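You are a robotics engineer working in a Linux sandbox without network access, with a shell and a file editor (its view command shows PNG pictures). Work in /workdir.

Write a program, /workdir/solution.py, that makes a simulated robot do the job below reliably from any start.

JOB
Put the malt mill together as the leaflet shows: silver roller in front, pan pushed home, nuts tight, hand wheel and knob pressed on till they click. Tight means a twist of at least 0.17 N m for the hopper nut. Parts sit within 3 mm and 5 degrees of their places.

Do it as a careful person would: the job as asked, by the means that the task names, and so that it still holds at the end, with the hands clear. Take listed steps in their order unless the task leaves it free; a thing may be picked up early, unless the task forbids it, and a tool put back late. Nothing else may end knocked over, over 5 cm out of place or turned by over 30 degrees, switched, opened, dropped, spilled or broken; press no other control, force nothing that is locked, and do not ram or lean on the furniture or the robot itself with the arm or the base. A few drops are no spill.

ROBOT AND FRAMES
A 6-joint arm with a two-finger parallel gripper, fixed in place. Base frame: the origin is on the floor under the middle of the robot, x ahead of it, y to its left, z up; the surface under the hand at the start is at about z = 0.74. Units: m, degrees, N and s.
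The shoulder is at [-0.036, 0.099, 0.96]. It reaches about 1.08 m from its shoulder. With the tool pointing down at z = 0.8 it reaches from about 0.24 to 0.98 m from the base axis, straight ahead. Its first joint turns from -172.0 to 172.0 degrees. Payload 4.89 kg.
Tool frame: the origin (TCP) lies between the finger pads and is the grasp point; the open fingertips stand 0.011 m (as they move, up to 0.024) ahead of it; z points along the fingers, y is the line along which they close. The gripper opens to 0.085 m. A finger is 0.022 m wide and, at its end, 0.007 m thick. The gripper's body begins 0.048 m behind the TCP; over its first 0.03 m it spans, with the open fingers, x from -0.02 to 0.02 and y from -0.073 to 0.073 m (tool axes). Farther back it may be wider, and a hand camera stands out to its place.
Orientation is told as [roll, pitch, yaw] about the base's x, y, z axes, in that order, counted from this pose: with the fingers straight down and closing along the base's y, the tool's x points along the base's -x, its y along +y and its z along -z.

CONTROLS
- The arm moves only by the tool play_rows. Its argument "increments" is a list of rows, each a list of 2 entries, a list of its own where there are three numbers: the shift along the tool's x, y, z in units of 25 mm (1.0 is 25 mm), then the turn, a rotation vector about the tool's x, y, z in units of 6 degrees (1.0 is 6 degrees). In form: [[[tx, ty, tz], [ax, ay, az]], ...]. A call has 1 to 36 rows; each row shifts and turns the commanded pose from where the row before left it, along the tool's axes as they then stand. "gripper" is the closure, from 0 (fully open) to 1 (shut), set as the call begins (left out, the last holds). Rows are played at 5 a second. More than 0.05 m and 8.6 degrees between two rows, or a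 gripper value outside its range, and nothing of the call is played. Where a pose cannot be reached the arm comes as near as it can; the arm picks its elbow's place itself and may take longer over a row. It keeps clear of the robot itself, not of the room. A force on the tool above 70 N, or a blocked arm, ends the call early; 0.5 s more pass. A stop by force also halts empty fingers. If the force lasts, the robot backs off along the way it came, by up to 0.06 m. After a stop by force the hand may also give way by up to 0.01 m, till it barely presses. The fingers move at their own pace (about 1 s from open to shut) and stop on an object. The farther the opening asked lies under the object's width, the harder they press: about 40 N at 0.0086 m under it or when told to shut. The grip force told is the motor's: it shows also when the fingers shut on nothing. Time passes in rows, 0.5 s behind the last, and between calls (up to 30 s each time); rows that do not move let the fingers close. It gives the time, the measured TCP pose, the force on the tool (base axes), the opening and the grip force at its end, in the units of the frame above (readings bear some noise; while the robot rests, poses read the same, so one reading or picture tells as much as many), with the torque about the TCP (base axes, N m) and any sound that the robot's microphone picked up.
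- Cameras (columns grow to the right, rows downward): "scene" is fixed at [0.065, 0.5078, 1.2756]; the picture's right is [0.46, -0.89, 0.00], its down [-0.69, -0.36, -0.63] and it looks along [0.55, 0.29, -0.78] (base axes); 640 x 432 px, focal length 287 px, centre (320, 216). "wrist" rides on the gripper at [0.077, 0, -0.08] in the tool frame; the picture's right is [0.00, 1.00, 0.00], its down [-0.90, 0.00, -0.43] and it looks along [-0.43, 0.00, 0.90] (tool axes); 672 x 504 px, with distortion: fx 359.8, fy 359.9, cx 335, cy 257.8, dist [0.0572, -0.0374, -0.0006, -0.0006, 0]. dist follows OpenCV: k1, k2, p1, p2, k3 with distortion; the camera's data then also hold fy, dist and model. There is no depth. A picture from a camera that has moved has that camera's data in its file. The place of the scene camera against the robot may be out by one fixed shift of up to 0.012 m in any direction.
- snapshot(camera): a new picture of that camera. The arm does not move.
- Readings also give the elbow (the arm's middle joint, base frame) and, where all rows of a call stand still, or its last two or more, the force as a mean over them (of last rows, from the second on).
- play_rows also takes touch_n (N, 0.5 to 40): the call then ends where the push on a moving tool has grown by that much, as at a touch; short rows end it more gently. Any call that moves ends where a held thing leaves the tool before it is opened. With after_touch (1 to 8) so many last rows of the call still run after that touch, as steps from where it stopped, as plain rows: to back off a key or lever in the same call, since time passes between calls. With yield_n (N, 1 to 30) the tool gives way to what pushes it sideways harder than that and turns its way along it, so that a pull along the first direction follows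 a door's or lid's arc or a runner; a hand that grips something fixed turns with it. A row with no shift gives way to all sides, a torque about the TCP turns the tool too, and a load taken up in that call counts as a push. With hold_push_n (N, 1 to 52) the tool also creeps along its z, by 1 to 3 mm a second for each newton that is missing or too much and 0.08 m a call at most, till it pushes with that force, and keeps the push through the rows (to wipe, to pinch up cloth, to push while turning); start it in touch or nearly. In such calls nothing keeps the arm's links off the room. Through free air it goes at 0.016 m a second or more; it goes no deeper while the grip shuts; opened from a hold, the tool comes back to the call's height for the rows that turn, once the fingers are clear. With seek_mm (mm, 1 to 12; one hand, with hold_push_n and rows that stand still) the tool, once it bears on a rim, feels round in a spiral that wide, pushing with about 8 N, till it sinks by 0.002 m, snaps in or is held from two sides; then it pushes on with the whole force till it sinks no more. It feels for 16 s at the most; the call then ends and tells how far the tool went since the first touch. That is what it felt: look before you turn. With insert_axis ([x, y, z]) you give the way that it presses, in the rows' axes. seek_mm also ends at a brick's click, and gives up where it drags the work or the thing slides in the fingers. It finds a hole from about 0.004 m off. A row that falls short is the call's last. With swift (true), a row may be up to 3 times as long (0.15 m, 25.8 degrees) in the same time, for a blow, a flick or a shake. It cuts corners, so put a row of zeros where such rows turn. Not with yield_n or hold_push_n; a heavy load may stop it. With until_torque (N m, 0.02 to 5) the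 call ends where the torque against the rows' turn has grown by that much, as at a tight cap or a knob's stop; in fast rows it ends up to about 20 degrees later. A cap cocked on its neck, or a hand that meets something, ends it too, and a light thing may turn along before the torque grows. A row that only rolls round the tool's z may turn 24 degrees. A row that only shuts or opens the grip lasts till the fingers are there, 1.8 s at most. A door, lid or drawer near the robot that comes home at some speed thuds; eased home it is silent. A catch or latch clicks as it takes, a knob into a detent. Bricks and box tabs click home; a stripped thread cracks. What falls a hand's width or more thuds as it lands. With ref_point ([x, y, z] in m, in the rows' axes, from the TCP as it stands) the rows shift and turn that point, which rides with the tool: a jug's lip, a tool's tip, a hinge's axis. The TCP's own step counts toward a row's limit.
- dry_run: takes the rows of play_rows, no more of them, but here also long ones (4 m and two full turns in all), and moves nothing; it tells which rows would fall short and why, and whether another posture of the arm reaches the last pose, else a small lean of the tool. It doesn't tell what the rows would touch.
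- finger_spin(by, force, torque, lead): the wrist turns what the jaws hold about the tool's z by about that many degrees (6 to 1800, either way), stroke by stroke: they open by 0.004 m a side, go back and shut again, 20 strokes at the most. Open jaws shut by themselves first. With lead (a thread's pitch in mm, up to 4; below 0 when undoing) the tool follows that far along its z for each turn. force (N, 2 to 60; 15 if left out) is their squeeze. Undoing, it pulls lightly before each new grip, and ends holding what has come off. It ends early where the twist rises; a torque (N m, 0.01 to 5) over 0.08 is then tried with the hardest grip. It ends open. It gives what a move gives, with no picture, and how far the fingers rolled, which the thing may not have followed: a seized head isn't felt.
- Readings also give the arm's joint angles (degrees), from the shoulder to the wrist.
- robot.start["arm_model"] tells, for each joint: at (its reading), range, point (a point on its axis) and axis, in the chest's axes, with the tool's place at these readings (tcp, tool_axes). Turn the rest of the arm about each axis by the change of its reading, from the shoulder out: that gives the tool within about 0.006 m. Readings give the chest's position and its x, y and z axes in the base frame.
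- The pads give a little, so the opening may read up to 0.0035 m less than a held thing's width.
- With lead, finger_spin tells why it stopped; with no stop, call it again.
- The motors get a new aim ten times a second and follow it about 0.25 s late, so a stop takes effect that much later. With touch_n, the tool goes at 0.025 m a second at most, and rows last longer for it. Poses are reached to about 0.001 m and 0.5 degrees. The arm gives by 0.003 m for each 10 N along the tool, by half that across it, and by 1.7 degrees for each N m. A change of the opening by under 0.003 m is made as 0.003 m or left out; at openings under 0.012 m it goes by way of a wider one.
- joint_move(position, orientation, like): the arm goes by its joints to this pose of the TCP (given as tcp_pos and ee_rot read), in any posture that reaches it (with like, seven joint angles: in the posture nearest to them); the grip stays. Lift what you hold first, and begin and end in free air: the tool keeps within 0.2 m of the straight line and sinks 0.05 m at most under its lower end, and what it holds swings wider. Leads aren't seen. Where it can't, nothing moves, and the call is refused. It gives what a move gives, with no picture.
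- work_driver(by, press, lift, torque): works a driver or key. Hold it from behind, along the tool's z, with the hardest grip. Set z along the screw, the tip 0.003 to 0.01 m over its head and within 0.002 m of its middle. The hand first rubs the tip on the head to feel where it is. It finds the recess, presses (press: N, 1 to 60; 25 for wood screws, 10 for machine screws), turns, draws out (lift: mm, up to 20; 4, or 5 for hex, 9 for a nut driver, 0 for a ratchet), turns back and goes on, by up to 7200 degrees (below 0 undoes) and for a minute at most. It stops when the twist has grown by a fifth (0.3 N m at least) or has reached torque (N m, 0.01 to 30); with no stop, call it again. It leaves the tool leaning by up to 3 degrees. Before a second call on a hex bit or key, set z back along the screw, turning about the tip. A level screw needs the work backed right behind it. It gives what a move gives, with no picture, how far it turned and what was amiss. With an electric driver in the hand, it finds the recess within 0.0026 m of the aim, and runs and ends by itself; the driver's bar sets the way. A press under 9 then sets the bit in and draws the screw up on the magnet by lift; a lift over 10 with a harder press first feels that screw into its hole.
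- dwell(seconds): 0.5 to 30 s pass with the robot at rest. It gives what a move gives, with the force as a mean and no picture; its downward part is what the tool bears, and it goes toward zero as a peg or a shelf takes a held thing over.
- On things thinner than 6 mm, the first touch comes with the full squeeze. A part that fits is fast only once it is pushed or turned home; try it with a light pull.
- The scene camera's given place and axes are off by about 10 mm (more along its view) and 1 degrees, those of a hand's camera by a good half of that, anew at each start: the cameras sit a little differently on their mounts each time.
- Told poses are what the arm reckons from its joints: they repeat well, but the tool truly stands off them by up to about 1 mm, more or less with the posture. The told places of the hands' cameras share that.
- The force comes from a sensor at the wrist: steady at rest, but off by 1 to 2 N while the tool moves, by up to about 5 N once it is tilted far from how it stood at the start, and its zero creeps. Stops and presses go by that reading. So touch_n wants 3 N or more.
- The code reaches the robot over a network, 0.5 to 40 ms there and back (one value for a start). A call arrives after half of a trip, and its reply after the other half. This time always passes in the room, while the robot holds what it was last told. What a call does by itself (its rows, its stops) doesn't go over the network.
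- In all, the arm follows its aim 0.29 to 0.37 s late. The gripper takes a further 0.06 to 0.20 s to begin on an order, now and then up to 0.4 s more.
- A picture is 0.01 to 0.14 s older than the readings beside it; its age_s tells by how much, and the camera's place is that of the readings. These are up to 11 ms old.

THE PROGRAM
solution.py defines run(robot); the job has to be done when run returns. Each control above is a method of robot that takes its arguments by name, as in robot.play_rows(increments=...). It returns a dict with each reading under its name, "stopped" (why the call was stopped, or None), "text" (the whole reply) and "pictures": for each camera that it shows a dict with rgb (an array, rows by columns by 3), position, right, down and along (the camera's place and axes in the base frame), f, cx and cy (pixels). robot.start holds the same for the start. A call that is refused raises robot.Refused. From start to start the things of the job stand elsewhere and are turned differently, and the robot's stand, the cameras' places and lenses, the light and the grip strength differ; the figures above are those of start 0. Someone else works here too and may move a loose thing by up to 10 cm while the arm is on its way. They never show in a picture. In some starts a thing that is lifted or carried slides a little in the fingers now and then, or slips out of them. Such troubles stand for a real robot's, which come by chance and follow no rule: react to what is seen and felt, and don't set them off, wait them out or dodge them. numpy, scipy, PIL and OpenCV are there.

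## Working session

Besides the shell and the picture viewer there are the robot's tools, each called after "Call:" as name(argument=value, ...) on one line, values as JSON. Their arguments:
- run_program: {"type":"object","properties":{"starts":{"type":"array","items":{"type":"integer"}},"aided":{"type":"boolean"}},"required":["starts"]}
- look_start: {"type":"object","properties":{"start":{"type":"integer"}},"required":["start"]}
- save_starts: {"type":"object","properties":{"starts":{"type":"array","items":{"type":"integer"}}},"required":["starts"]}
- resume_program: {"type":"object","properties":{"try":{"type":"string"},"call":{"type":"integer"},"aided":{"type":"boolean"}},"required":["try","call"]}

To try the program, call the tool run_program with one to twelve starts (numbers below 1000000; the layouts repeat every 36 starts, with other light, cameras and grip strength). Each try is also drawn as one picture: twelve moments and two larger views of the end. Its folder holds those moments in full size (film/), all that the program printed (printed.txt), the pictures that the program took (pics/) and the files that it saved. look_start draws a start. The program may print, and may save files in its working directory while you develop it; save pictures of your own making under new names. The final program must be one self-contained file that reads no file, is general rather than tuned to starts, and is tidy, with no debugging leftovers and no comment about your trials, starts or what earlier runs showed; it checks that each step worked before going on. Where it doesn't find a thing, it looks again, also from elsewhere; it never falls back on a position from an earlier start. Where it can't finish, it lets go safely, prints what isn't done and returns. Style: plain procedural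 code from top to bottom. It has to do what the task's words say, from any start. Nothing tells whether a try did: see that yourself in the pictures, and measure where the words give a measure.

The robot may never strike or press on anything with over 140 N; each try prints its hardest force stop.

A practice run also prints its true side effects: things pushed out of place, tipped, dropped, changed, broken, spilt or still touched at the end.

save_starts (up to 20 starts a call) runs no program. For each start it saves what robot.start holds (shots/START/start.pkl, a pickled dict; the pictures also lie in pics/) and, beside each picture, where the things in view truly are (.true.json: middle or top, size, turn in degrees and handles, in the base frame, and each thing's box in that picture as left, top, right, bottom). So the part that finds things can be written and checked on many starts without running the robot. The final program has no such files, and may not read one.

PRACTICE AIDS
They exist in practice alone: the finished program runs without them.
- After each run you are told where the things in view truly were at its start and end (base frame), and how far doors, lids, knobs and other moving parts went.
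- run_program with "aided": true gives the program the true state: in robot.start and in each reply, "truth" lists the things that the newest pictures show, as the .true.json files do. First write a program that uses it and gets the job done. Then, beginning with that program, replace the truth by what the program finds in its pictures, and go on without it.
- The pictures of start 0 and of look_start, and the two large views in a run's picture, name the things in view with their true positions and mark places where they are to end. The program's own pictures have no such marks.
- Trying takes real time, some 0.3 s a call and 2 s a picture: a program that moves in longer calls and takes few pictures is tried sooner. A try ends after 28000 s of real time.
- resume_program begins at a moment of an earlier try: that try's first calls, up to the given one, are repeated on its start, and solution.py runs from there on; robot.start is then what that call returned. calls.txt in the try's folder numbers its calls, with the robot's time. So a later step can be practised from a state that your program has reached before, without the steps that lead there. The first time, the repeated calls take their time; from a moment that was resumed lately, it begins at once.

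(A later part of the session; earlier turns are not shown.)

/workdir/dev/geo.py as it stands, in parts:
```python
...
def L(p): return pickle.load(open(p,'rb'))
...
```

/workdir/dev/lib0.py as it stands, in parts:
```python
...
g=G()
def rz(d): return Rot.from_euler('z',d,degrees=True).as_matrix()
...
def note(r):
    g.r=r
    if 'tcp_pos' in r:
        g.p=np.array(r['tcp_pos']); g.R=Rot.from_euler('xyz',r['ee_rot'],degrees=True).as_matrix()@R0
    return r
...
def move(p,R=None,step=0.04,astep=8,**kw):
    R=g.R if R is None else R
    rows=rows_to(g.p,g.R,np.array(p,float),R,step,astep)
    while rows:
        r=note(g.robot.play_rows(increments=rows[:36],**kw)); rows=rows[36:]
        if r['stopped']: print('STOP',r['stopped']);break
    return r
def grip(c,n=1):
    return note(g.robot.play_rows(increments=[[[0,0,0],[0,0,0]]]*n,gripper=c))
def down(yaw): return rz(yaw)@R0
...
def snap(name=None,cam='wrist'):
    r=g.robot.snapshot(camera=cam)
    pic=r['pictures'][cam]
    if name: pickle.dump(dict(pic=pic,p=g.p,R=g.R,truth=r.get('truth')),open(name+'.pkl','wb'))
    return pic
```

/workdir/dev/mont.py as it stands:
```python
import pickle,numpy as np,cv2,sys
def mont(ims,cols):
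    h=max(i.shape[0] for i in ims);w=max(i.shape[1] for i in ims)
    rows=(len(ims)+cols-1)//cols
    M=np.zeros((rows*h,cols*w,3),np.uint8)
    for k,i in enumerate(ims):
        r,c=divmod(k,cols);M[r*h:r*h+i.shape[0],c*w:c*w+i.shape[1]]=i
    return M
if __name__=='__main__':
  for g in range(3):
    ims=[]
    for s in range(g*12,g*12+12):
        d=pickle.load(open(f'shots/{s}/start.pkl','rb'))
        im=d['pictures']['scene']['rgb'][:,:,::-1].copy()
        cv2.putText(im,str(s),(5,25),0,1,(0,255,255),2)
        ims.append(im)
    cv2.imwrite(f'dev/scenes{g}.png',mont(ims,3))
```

View /workdir/dev/v.png

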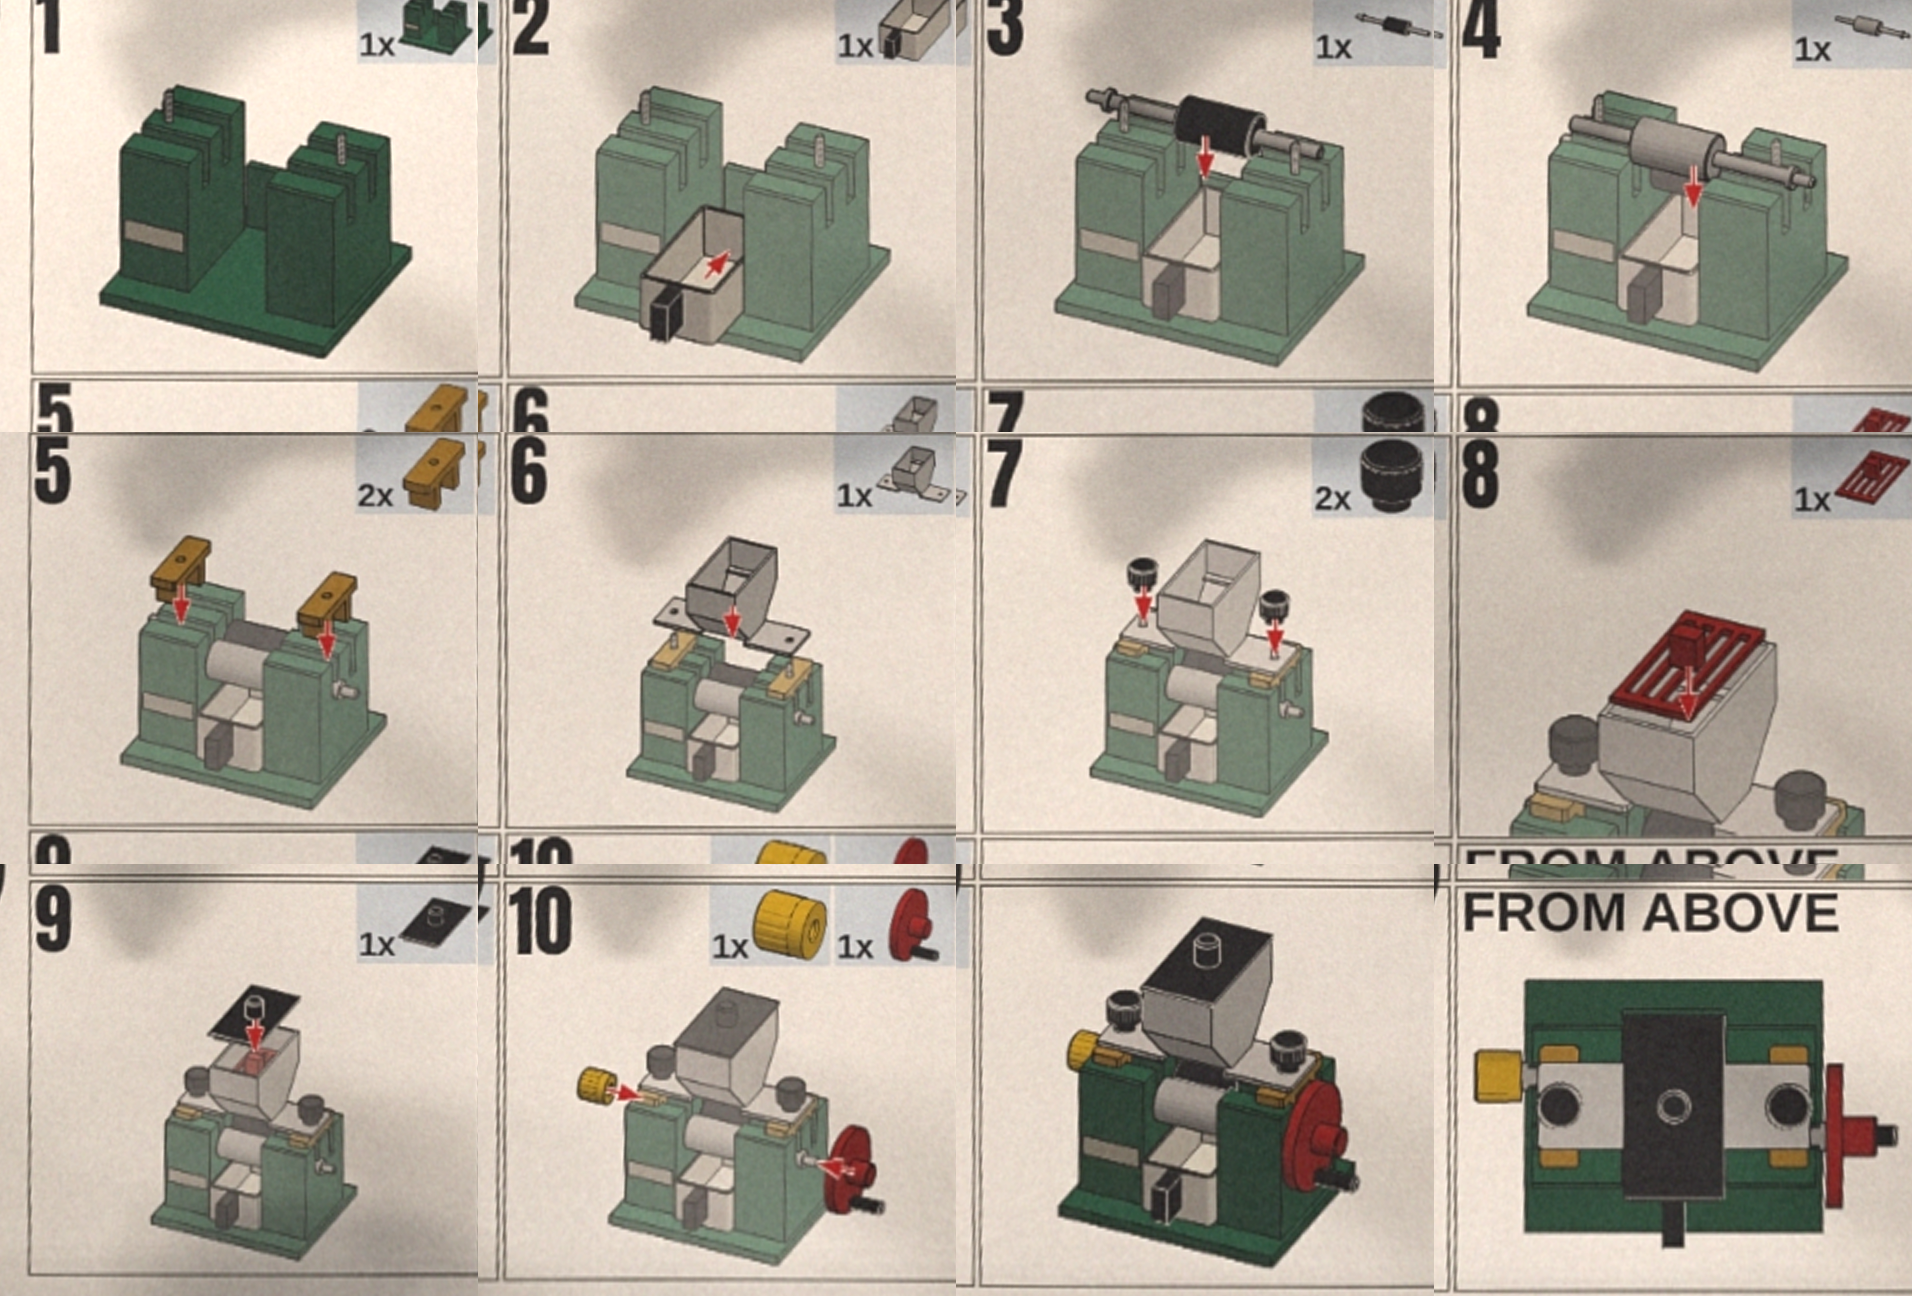

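View /workdir/dev/v2.png

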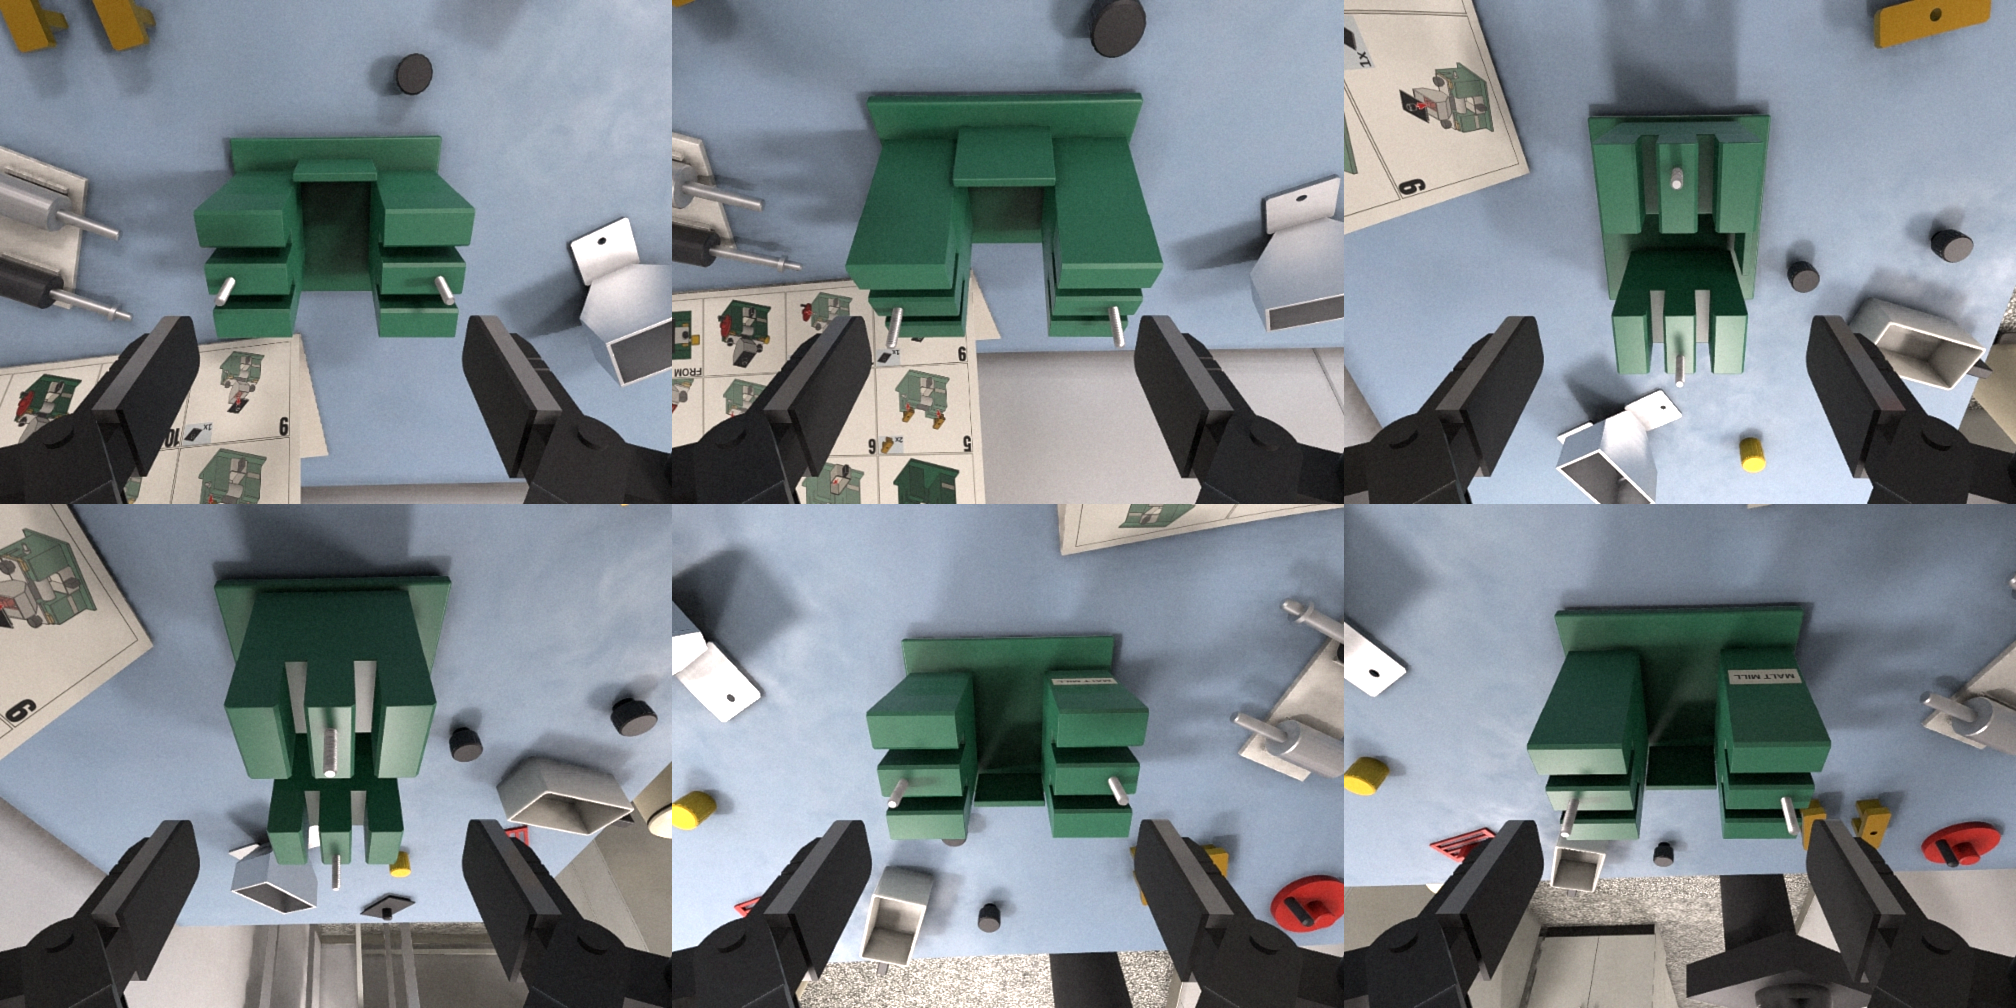

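```bash
cd /workdir; python3 - <<'E'
import sys;sys.path.insert(0,'/workdir/dev')
from geo import *
from mont import mont
def crop(i,j,w=400,h=300,s=1.5):
    im=L(f'runs/005_start0/part{i}_{j}.pkl')['pic']['rgb'][258-h//2-10:258+h//2-10,335-w//2:335+w//2,::-1]
    return cv2.resize(np.clip(im*1.4,0,255).astype(np.uint8),(600,450),interpolation=cv2.INTER_CUBIC)
cv2.imwrite('dev/v.png',mont([crop(i,j) for i in (0,1,2,5) for j in range(3)],3))
def crop2(i,j,w,h):
    im=L(f'runs/005_start0/part{i}_{j}.pkl')['pic']['rgb'][258-h//2:258+h//2,335-w//2:335+w//2,::-1]
    return cv2.resize(np.clip(im*1.5,0,255).astype(np.uint8),(330,330),interpolation=cv2.INTER_CUBIC)
cv2.imwrite('dev/v2.png',mont([crop2(i,j,w,w) for i,w in ((3,200),(6,250),(7,230),(8,110),(10,240),(11,110)) for j in range(3)],6))
E
```

```text
(no output)
```

View /workdir/dev/v.png

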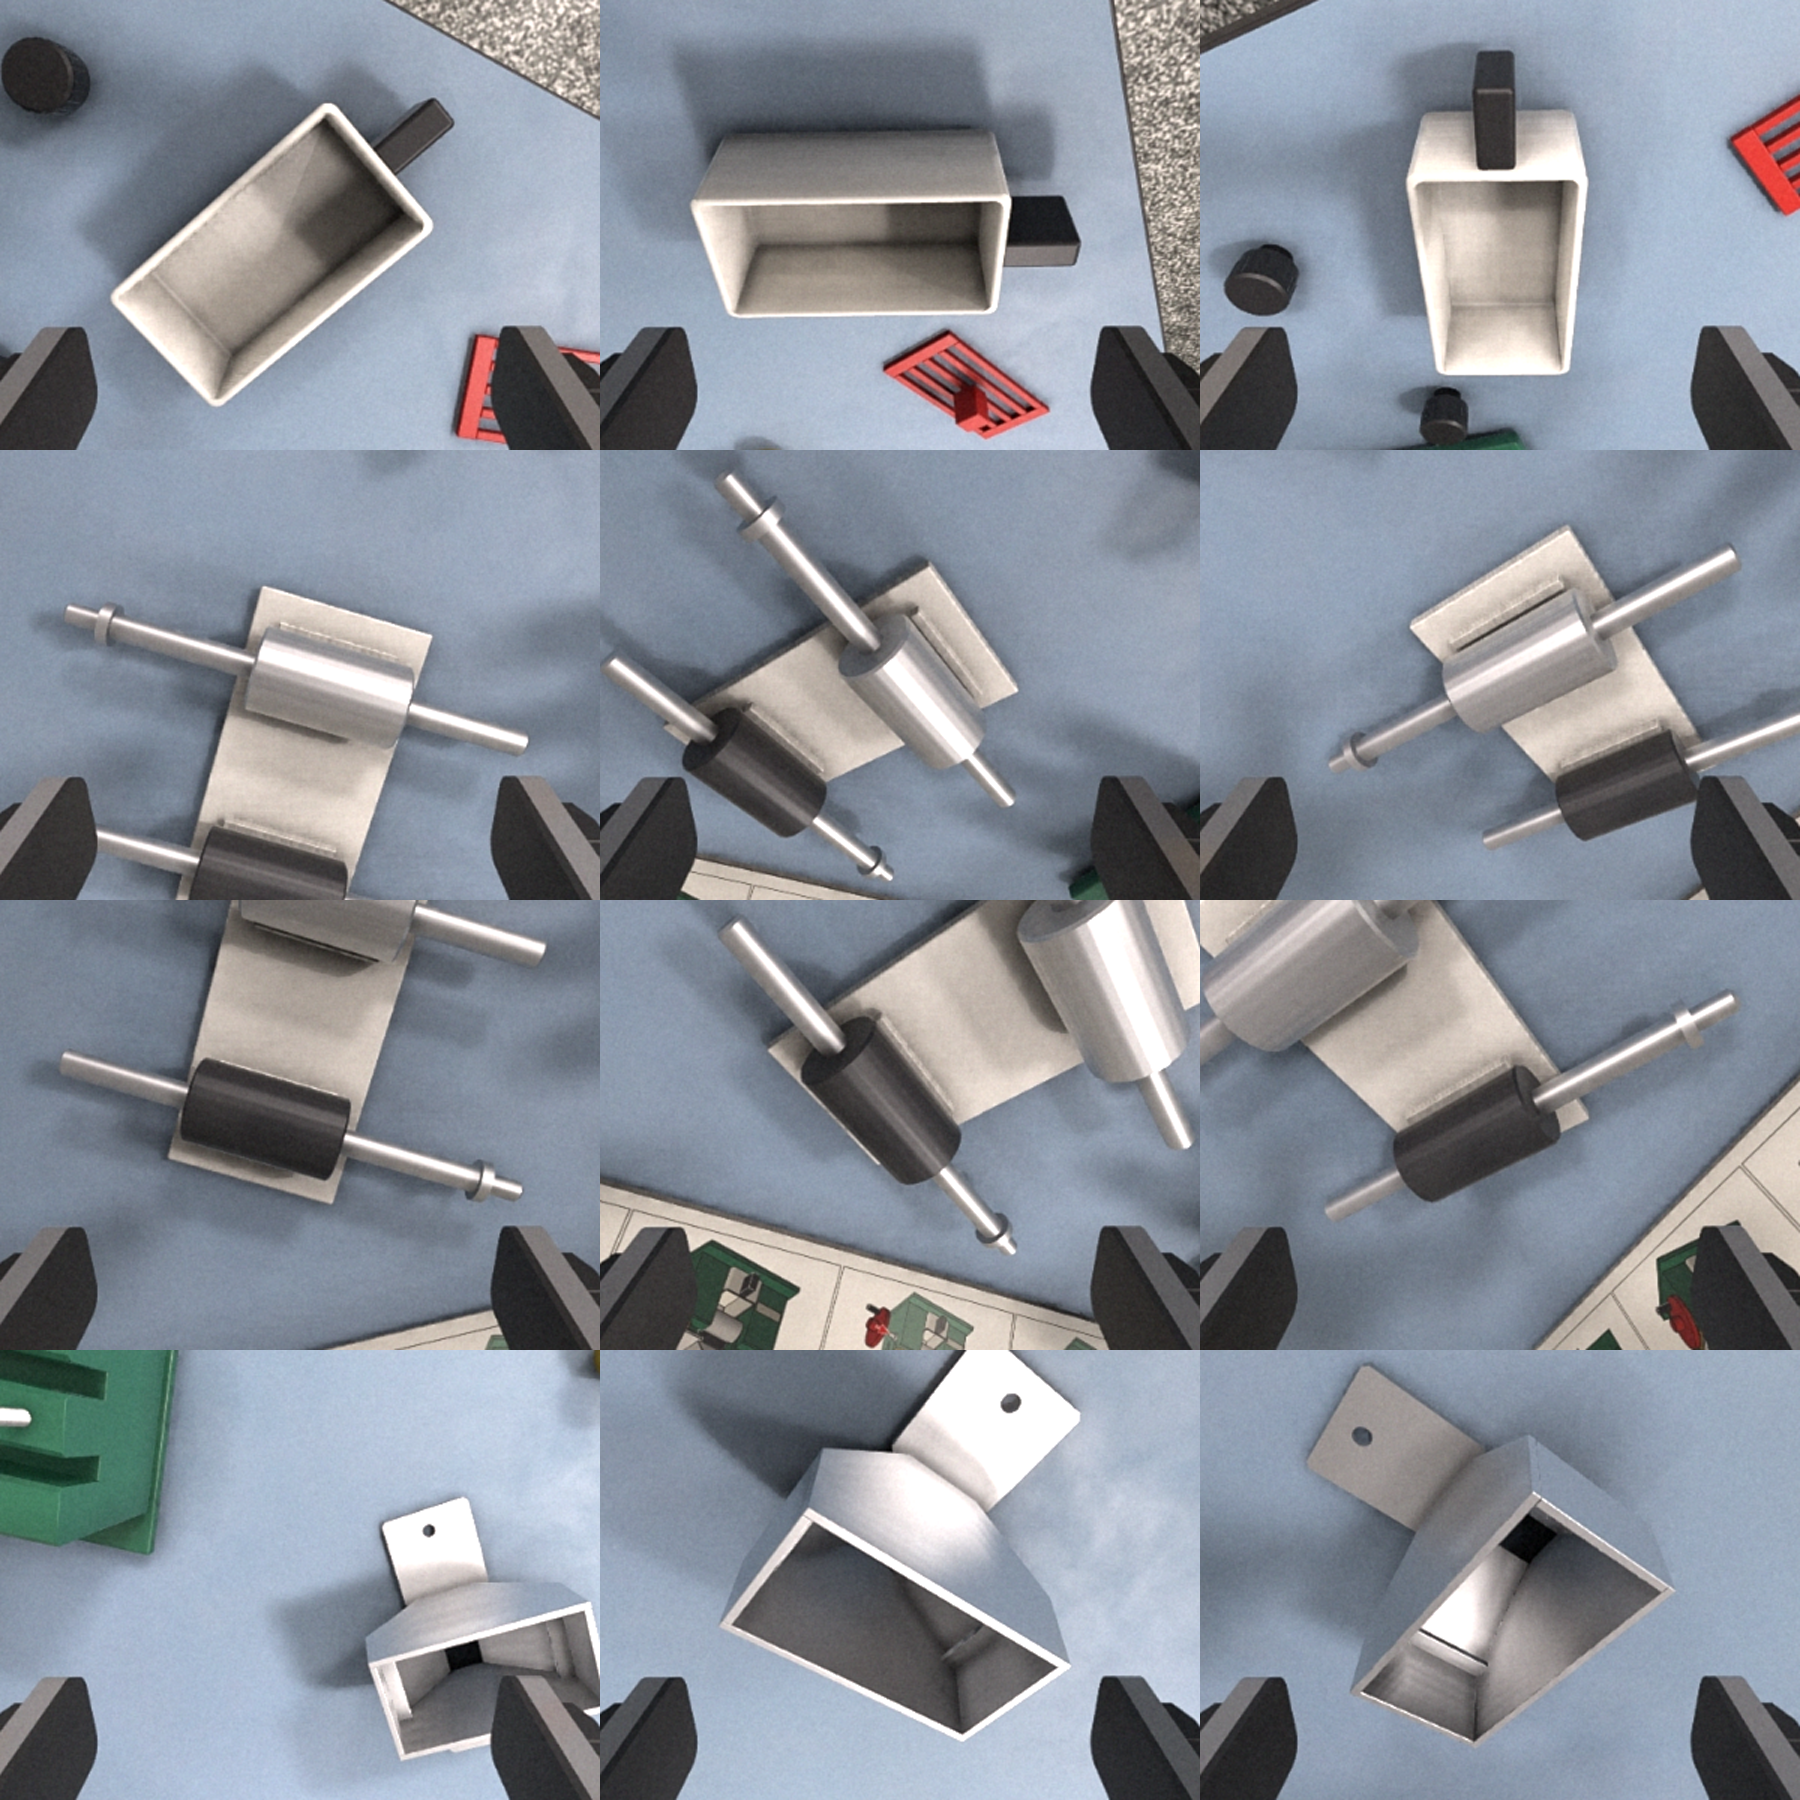

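View /workdir/dev/v2.png

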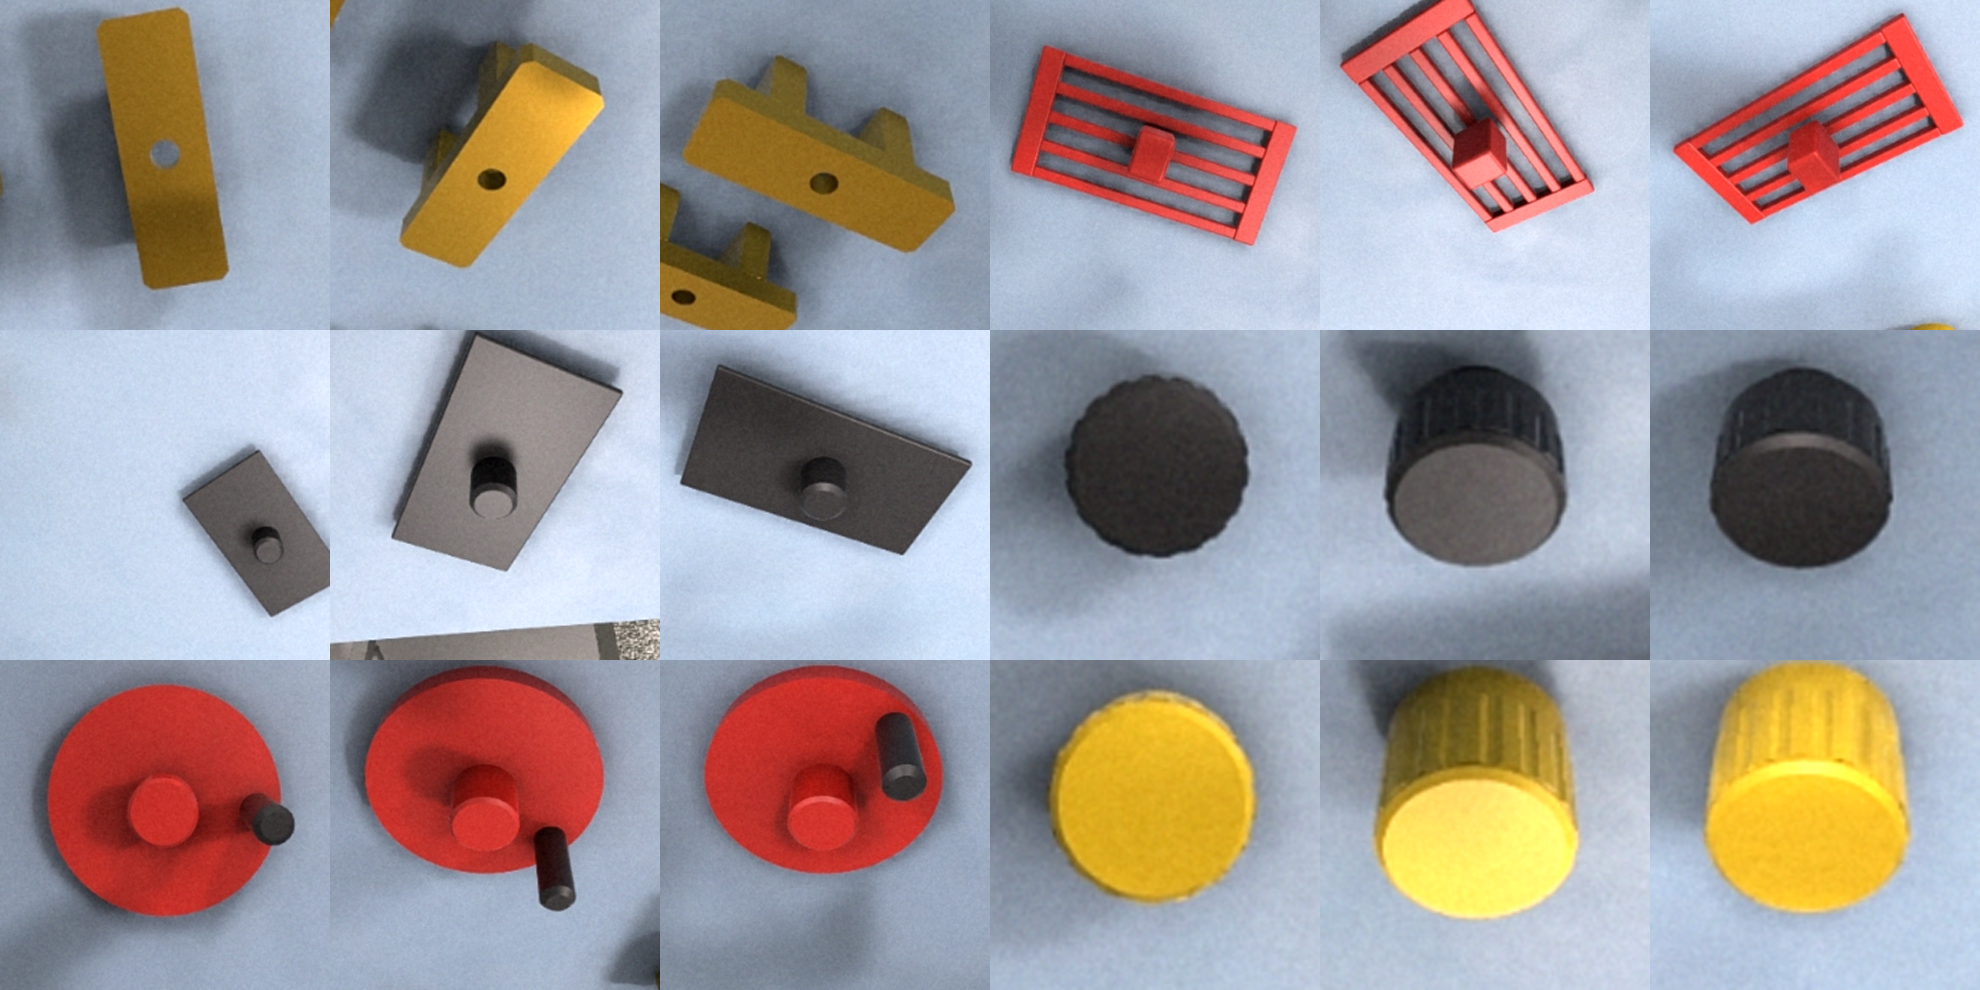

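```bash
cd /workdir; cat > dev/lay.py <<'E'
import json,pickle,numpy as np
def things(s):
    T={}
    for c in ('scene','wrist'):
        for t in json.load(open(f'/workdir/shots/{s}/pics/000_{c}.true.json'))['things']:
            T[(t['name'],tuple(t['centre']))]=t
    return list(T.values())
if __name__=='__main__':
  print('s  frame r, relyaw | wheelEnd knobEnd | radii')
  for s in range(36):
    T=things(s)
    f=[t for t in T if t['name']=='mill frame'][0]
    B=np.array([0.06,0]); c=np.array(f['centre'][:2]); y=np.radians(f['yaw'])
    ex=np.array([np.cos(y),np.sin(y)]);ey=np.array([-ex[1],ex[0]])
    az=np.degrees(np.arctan2(*(c-B)[::-1]))
    r=lambda p:np.linalg.norm(np.array(p[:2])-B)
    out=[]
    for t in T[1:]:
        if r(t['centre'])>0.85 or r(t['centre'])<0.42:
            a=np.degrees(np.arctan2(t['centre'][1],t['centre'][0]-0.06))
            out.append('%s %.2f(%d)'%(t['name'].split()[-1] if 'roller' not in t['name'][-6:] else t['name'][:4],r(t['centre']),(t['yaw']-a+90)%180-90))
    near=min(np.linalg.norm(np.array(t['centre'][:2])-c) for t in T[1:])
    print(s,'%.2f %4d | %.2f %.2f |'%(r(c),(f['yaw']-az+180)%360-180,r(c+0.1*ex-0.017*ey),r(c-0.1*ex+0.017*ey)),'near %.2f'%near,out,set(t['tilt'] for t in T), [t['name'] for t in T[13:]])
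E
python3 dev/lay.py
```

```text
s  frame r, relyaw | wheelEnd knobEnd | radii
0 0.73   72 | 0.79 0.69 | near 0.12 ['hopper 0.92(-1)', 'lid 0.95(-77)'] {0, 90} ['roller rest']
1 0.72   82 | 0.76 0.70 | near 0.13 ['hopper 0.94(-48)', 'lid 0.89(51)'] {0, 90} []
2 0.78  -23 | 0.86 0.69 | near 0.17 ['hopper 0.93(-44)', 'lid 0.96(38)'] {0, 90} []
3 0.68 -150 | 0.59 0.78 | near 0.19 ['knob 0.89(-23)'] {0, 90} ['roller rest']
4 0.82  168 | 0.72 0.91 | near 0.16 ['hopper 0.92(74)'] {0, 90} ['roller rest']
5 0.72  -25 | 0.80 0.64 | near 0.14 ['hopper 0.88(-23)', 'guard 0.86(59)', 'knob 0.96(2)'] {0, 90} []
6 0.67   20 | 0.77 0.57 | near 0.14 ['knob 0.88(13)'] {0, 90} []
7 0.70   62 | 0.76 0.64 | near 0.18 ['keeper 0.41(30)', 'hopper 0.90(-54)'] {0, 90} []
8 0.69    0 | 0.79 0.59 | near 0.16 ['hopper 0.94(13)', 'knob 0.89(63)'] {0, 90} []
9 0.63 -144 | 0.54 0.72 | near 0.18 ['lid 0.87(42)'] {0, 90} []
10 0.75 -161 | 0.65 0.85 | near 0.19 ['idle 0.89(9)', 'lid 0.91(44)'] {0, 90} []
11 0.71  -12 | 0.80 0.61 | near 0.17 ['hopper 0.86(18)', 'knob 0.92(36)'] {0, 90} []
12 0.76   70 | 0.81 0.71 | near 0.13 ['hopper 0.91(64)', 'lid 0.86(-40)', 'knob 0.99(-77)'] {0, 90} []
13 0.76 -115 | 0.70 0.82 | near 0.15 ['keeper 0.90(-53)', 'hopper 0.99(63)', 'lid 0.87(13)'] {0, 90} []
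14 0.73  174 | 0.63 0.82 | near 0.16 ['lid 0.85(58)'] {0, 90} []
15 0.74  -97 | 0.71 0.77 | near 0.19 [] {0, 90} []
16 0.80 -107 | 0.76 0.85 | near 0.14 ['keeper 0.86(-75)', 'hopper 0.97(7)'] {0, 90} []
17 0.68 -169 | 0.57 0.78 | near 0.13 [] {0, 90} []
18 0.68   98 | 0.69 0.69 | near 0.14 ['hopper 0.89(-72)', 'lid 0.94(-33)'] {0, 90} []
19 0.76  106 | 0.75 0.78 | near 0.14 ['idle 0.88(-12)', 'hopper 1.00(0)', 'guard 0.97(72)', 'knob 0.87(58)'] {0, 90} []
20 0.72    3 | 0.82 0.62 | near 0.18 ['hopper 0.91(23)'] {0, 90} []
21 0.82 -109 | 0.78 0.88 | near 0.13 ['hopper 1.00(47)', 'guard 0.93(-65)', 'knob 0.89(-69)'] {0, 90} []
22 0.75  -85 | 0.75 0.76 | near 0.15 ['idle 0.89(14)', 'hopper 0.94(-79)', 'guard 0.98(-38)'] {0, 90} []
23 0.67 -120 | 0.61 0.74 | near 0.18 ['keeper 0.40(14)', 'nut 0.42(-60)'] {0, 90} []
24 0.75  -93 | 0.73 0.78 | near 0.15 ['hopper 0.88(-7)'] {0, 90} []
25 0.79  -48 | 0.84 0.74 | near 0.15 ['idle 0.86(-8)', 'hopper 1.01(-75)', 'lid 0.88(52)', 'knob 0.86(-86)'] {0, 90} []
26 0.74  174 | 0.65 0.84 | near 0.16 ['guard 0.87(-4)'] {0, 90} []
27 0.62 -110 | 0.58 0.68 | near 0.18 ['knob 0.91(63)'] {0, 90} []
28 0.67  -29 | 0.75 0.59 | near 0.15 ['hopper 0.85(1)'] {0, 90} []
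29 0.69   84 | 0.72 0.67 | near 0.15 ['hopper 0.86(5)', 'guard 0.94(-43)'] {0, 90} []
30 0.70  -95 | 0.68 0.73 | near 0.17 ['idle 0.87(41)', 'hopper 0.89(-35)'] {0, 90} []
31 0.68  177 | 0.58 0.78 | near 0.14 ['guard 0.91(-47)'] {0, 90} []
32 0.80  -99 | 0.77 0.84 | near 0.14 ['hopper 1.00(-33)', 'lid 0.89(-7)'] {0, 90} []
33 0.69  -51 | 0.74 0.64 | near 0.15 [] {0, 90} ['roller rest']
34 0.80  -59 | 0.84 0.77 | near 0.20 ['idle 0.90(-1)', 'hopper 0.91(75)', 'lid 0.91(10)'] {0, 90} []
35 0.77 -109 | 0.72 0.82 | near 0.16 [] {0, 90} ['roller rest']
```

```bash
cd /workdir; python3 - <<'E'
import sys;sys.path.insert(0,'/workdir/dev')
from geo import *
for s in (1,19,30):
    m=L(f'shots/{s}/start.pkl')['arm_model'];print(m['point'][0],m['range'])
print(set((tuple(np.round(L(f'shots/{s}/start.pkl')['pictures']['wrist']['dist'],4)),L(f'shots/{s}/start.pkl')['pictures']['wrist']['f'],L(f'shots/{s}/start.pkl')['pictures']['wrist']['cx']) for s in range(4)))
for s in range(4):
    d=L(f'shots/{s}/start.pkl');print(d['pictures']['wrist']['position']-d['tcp_pos'],d['pictures']['wrist']['along'],d['ee_rot'])
E
cat > dev/e3.py <<'E'
def run(robot):
    g.robot=robot; note(robot.start)
    F=np.array([0.434,0.632,0.74]);A=rz(132)
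    c=F+A@[-0.054,0,0]
    R=down(42)
    move(c+[0,0,0.2],R)
    r=move(c+[0,0,0.102],R,touch_n=8);print(r['text'])
    r=grip(1,3);print(r['text'])
    for i in range(8):
        r=move(g.p+[0,0,0.003]);print(r['tcp_pos'],r['force'],r['torque'],r['stopped'])
        if r['force'][2]<-45: break
    print(r['truth'][0])
    snap('lift')
    r=move(c+[0,0,0.103]);print(r['tcp_pos'],r['force'],r['torque'],r['stopped'])
    for i in range(4):
        Q=rz(10)
        r=move(F+Q@(g.p-F),Q@g.R,astep=3);print(r['tcp_pos'],r['ee_rot'],r['force'],r['torque'],r['stopped'])
        if r['stopped'] or np.linalg.norm(r['force'])>40: break
    grip(0,2)
    move(g.p+[0,0,0.1]);snap('after')
E
cat dev/lib0.py dev/e3.py > solution.py
```

```text
[0.06, 0.0, 0.0] [[-170.0, 170.0], [-95.0, 112.0], [0.0, 0.0], [2.0, 164.0], [-66.0, 273.0], [-170.0, 170.0], [-175.0, 175.0]]
[0.06, 0.0, 0.0] [[-170.0, 170.0], [-95.0, 112.0], [0.0, 0.0], [2.0, 164.0], [-66.0, 273.0], [-170.0, 170.0], [-175.0, 175.0]]
[0.06, 0.0, 0.0] [[-170.0, 170.0], [-95.0, 112.0], [0.0, 0.0], [2.0, 164.0], [-66.0, 273.0], [-170.0, 170.0], [-175.0, 175.0]]
{((np.float64(0.0572), np.float64(-0.0374), np.float64(-0.0006), np.float64(-0.0006), np.float64(0.0)), 359.8, 335.0)}
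[-0.0768  0.      0.079 ] [ 4.314e-01  1.000e-04 -9.021e-01] [0.0, -0.1, 0.1]
[-0.0768  0.      0.0791] [ 0.4305 -0.0015 -0.9026] [0.0, 0.0, -0.1]
[-0.0768 -0.0005  0.0794] [ 0.4303  0.0012 -0.9026] [0.1, 0.0, 0.0]
[-0.0769 -0.0001  0.0793] [ 4.313e-01 -7.000e-04 -9.022e-01] [-0.1, 0.0, 0.0]
```

Call:
run_program(starts=[0], aided=true)

```text
start 0: the program ran to its end; ended at 26 s after 20 calls; force stops 0; side effects: none; picture: runs/006_start0/film.png
truly, at the start (base frame, m): mill frame middle [0.434, 0.632, 0.808], turned 132.0 degrees; grist pan middle [0.172, 0.571, 0.761], turned -66.0 degrees; drive roller middle [0.59, 0.418, 0.762], turned -161.0 degrees; idle roller middle [0.661, 0.466, 0.762], turned -161.0 degrees; bearing keeper middle [0.409, 0.417, 0.755], turned -35.0 degrees; bearing keeper middle [0.45, 0.372, 0.755], turned 142.0 degrees; malt hopper middle [0.312, 0.882, 0.777], turned -107.0 degrees; finger guard middle [0.085, 0.678, 0.751], turned 65.0 degrees; hopper lid middle [0.029, 0.952, 0.753], turned -166.0 degrees; hopper nut middle [0.244, 0.493, 0.752], turned 148.0 degrees; hopper nut middle [0.314, 0.597, 0.752], turned -80.0 degrees; hand wheel middle [0.494, 0.232, 0.76], turned 112.0 degrees; roller knob middle [0.167, 0.801, 0.753], turned -26.0 degrees; roller rest middle [0.626, 0.442, 0.745], turned -71.0 degrees
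truly, at the end (base frame, m): mill frame middle [0.434, 0.634, 0.808], turned 171.0 degrees; grist pan middle [0.172, 0.571, 0.761], turned -66.0 degrees; drive roller middle [0.59, 0.418, 0.762], turned -161.0 degrees; idle roller middle [0.661, 0.466, 0.762], turned -161.0 degrees; bearing keeper middle [0.409, 0.417, 0.755], turned -35.0 degrees; bearing keeper middle [0.45, 0.372, 0.755], turned 142.0 degrees; malt hopper middle [0.312, 0.882, 0.777], turned -107.0 degrees; finger guard middle [0.085, 0.678, 0.751], turned 65.0 degrees; hopper lid middle [0.029, 0.952, 0.753], turned -166.0 degrees; hopper nut middle [0.244, 0.493, 0.752], turned 148.0 degrees; hopper nut middle [0.314, 0.597, 0.752], turned -80.0 degrees; hand wheel middle [0.494, 0.232, 0.76], turned 112.0 degrees; roller knob middle [0.167, 0.801, 0.753], turned -26.0 degrees; roller rest middle [0.626, 0.442, 0.745], turned -71.0 degrees; mill leaflet middle [0.776, 0.625, 0.873], turned -40.0 degrees
time_s: 6.5
tcp_pos: [0.4698, 0.5912, 0.842]
ee_rot: [0.4, -0.2, 42.2]
force: [0.0, -0.1, 0.4]
torque: [0.02, -0.02, 0.01]
grip_width: 0.0851
finger_force: 0.1
joint angles: [44.4, 39.6, 0.0, 81.7, 121.5, 89.7, 2.2]
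elbow: [0.249, 0.1952, 1.2871]
joints allow a turn about the tool's z of: [170.0, -170.0]
chest position: [0.0001, 0.0001, 0.9599]
chest axes: [[1.0, 0.0, 0.0], [0.0, 1.0, 0.0], [0.0, 0.0, 1.0]]
time_s: 8.9
tcp_pos: [0.4702, 0.5908, 0.8422]
ee_rot: [0.2, -0.3, 42.2]
force: [2.6, -0.1, 0.3]
mean force: [2.38, -0.96, 0.47]
torque: [-0.63, -0.58, -0.19]
grip_width: 0.0499
finger_force: 39.0
joint angles: [44.5, 39.5, 0.0, 81.8, 121.7, 89.9, 2.2]
elbow: [0.2481, 0.1951, 1.2881]
joints allow a turn about the tool's z of: [170.0, -170.0]
chest position: [0.0002, 0.0001, 0.9599]
chest axes: [[1.0, 0.0, -0.0001], [0.0, 1.0, 0.0], [0.0001, 0.0, 1.0]]
[0.4702, 0.5908, 0.8422] [3.2, -3.6, -7.0] [0.18, -0.26, 0.15] None
[0.47, 0.5913, 0.843] [2.4, -0.7, -12.7] [0.13, -0.46, -0.07] None
[0.4689, 0.5915, 0.8443] [-0.8, 2.0, -18.1] [-0.24, -0.41, -0.06] None
[0.469, 0.5916, 0.8468] [-0.8, 0.1, -20.3] [-0.53, -0.51, 0.1] None
[0.4692, 0.5916, 0.8495] [-0.5, 0.0, -22.9] [-0.89, -0.86, 0.0] None
[0.4697, 0.5916, 0.8523] [-0.4, -0.5, -22.8] [-0.8, -0.86, 0.01] None
[0.4701, 0.5912, 0.8631] [0.1, -0.3, -21.5] [-0.86, -0.76, 0.0] None
[0.4703, 0.5912, 0.8654] [-0.3, -0.2, -22.4] [-0.86, -0.86, -0.01] None
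{'name': 'mill frame', 'centre': [0.434, 0.632, 0.831], 'size': [0.166, 0.14, 0.137], 'yaw': 132.0, 'tilt': 1, 'foot_top_z': [0.761, 0.9]}
[0.47, 0.5922, 0.844] [0.1, -0.9, -21.3] [-0.84, -0.86, 0.02] None
[0.4766, 0.5987, 0.8441] [0.4, -0.1, 51.7] [1.1, 0.0, -20.5] [-0.54, -0.79, -0.12] None
[0.4812, 0.6065, 0.8437] [0.6, -0.3, 61.8] [-0.5, 0.6, -20.3] [-0.4, -0.82, -0.15] None
[0.4848, 0.6155, 0.8438] [0.6, -0.6, 71.7] [-2.2, 1.7, -21.0] [-0.3, -1.08, -0.06] None
[0.4868, 0.6242, 0.8436] [0.8, -0.6, 81.5] [-1.3, 0.4, -19.3] [-0.2, -0.78, -0.14] None
```

```bash
cd /workdir
python3 - <<'E'
import sys;sys.path.insert(0,'/workdir/dev')
from geo import *
from mont import mont
def crop(k,x,y,w,h,s):
    im=L(f'runs/005_start0/frame{k}.pkl')['pic']['rgb'][y:y+h,x:x+w,::-1]
    return cv2.resize((255*(im/255.)**0.7*1.2).clip(0,255).astype(np.uint8),None,fx=s,fy=s,interpolation=cv2.INTER_CUBIC)
cv2.imwrite('dev/v.png',np.hstack([crop(3,205,60,260,330,2.5),crop(1,165,60,340,330,2.5)]))
E
```

```text
(no output)
```

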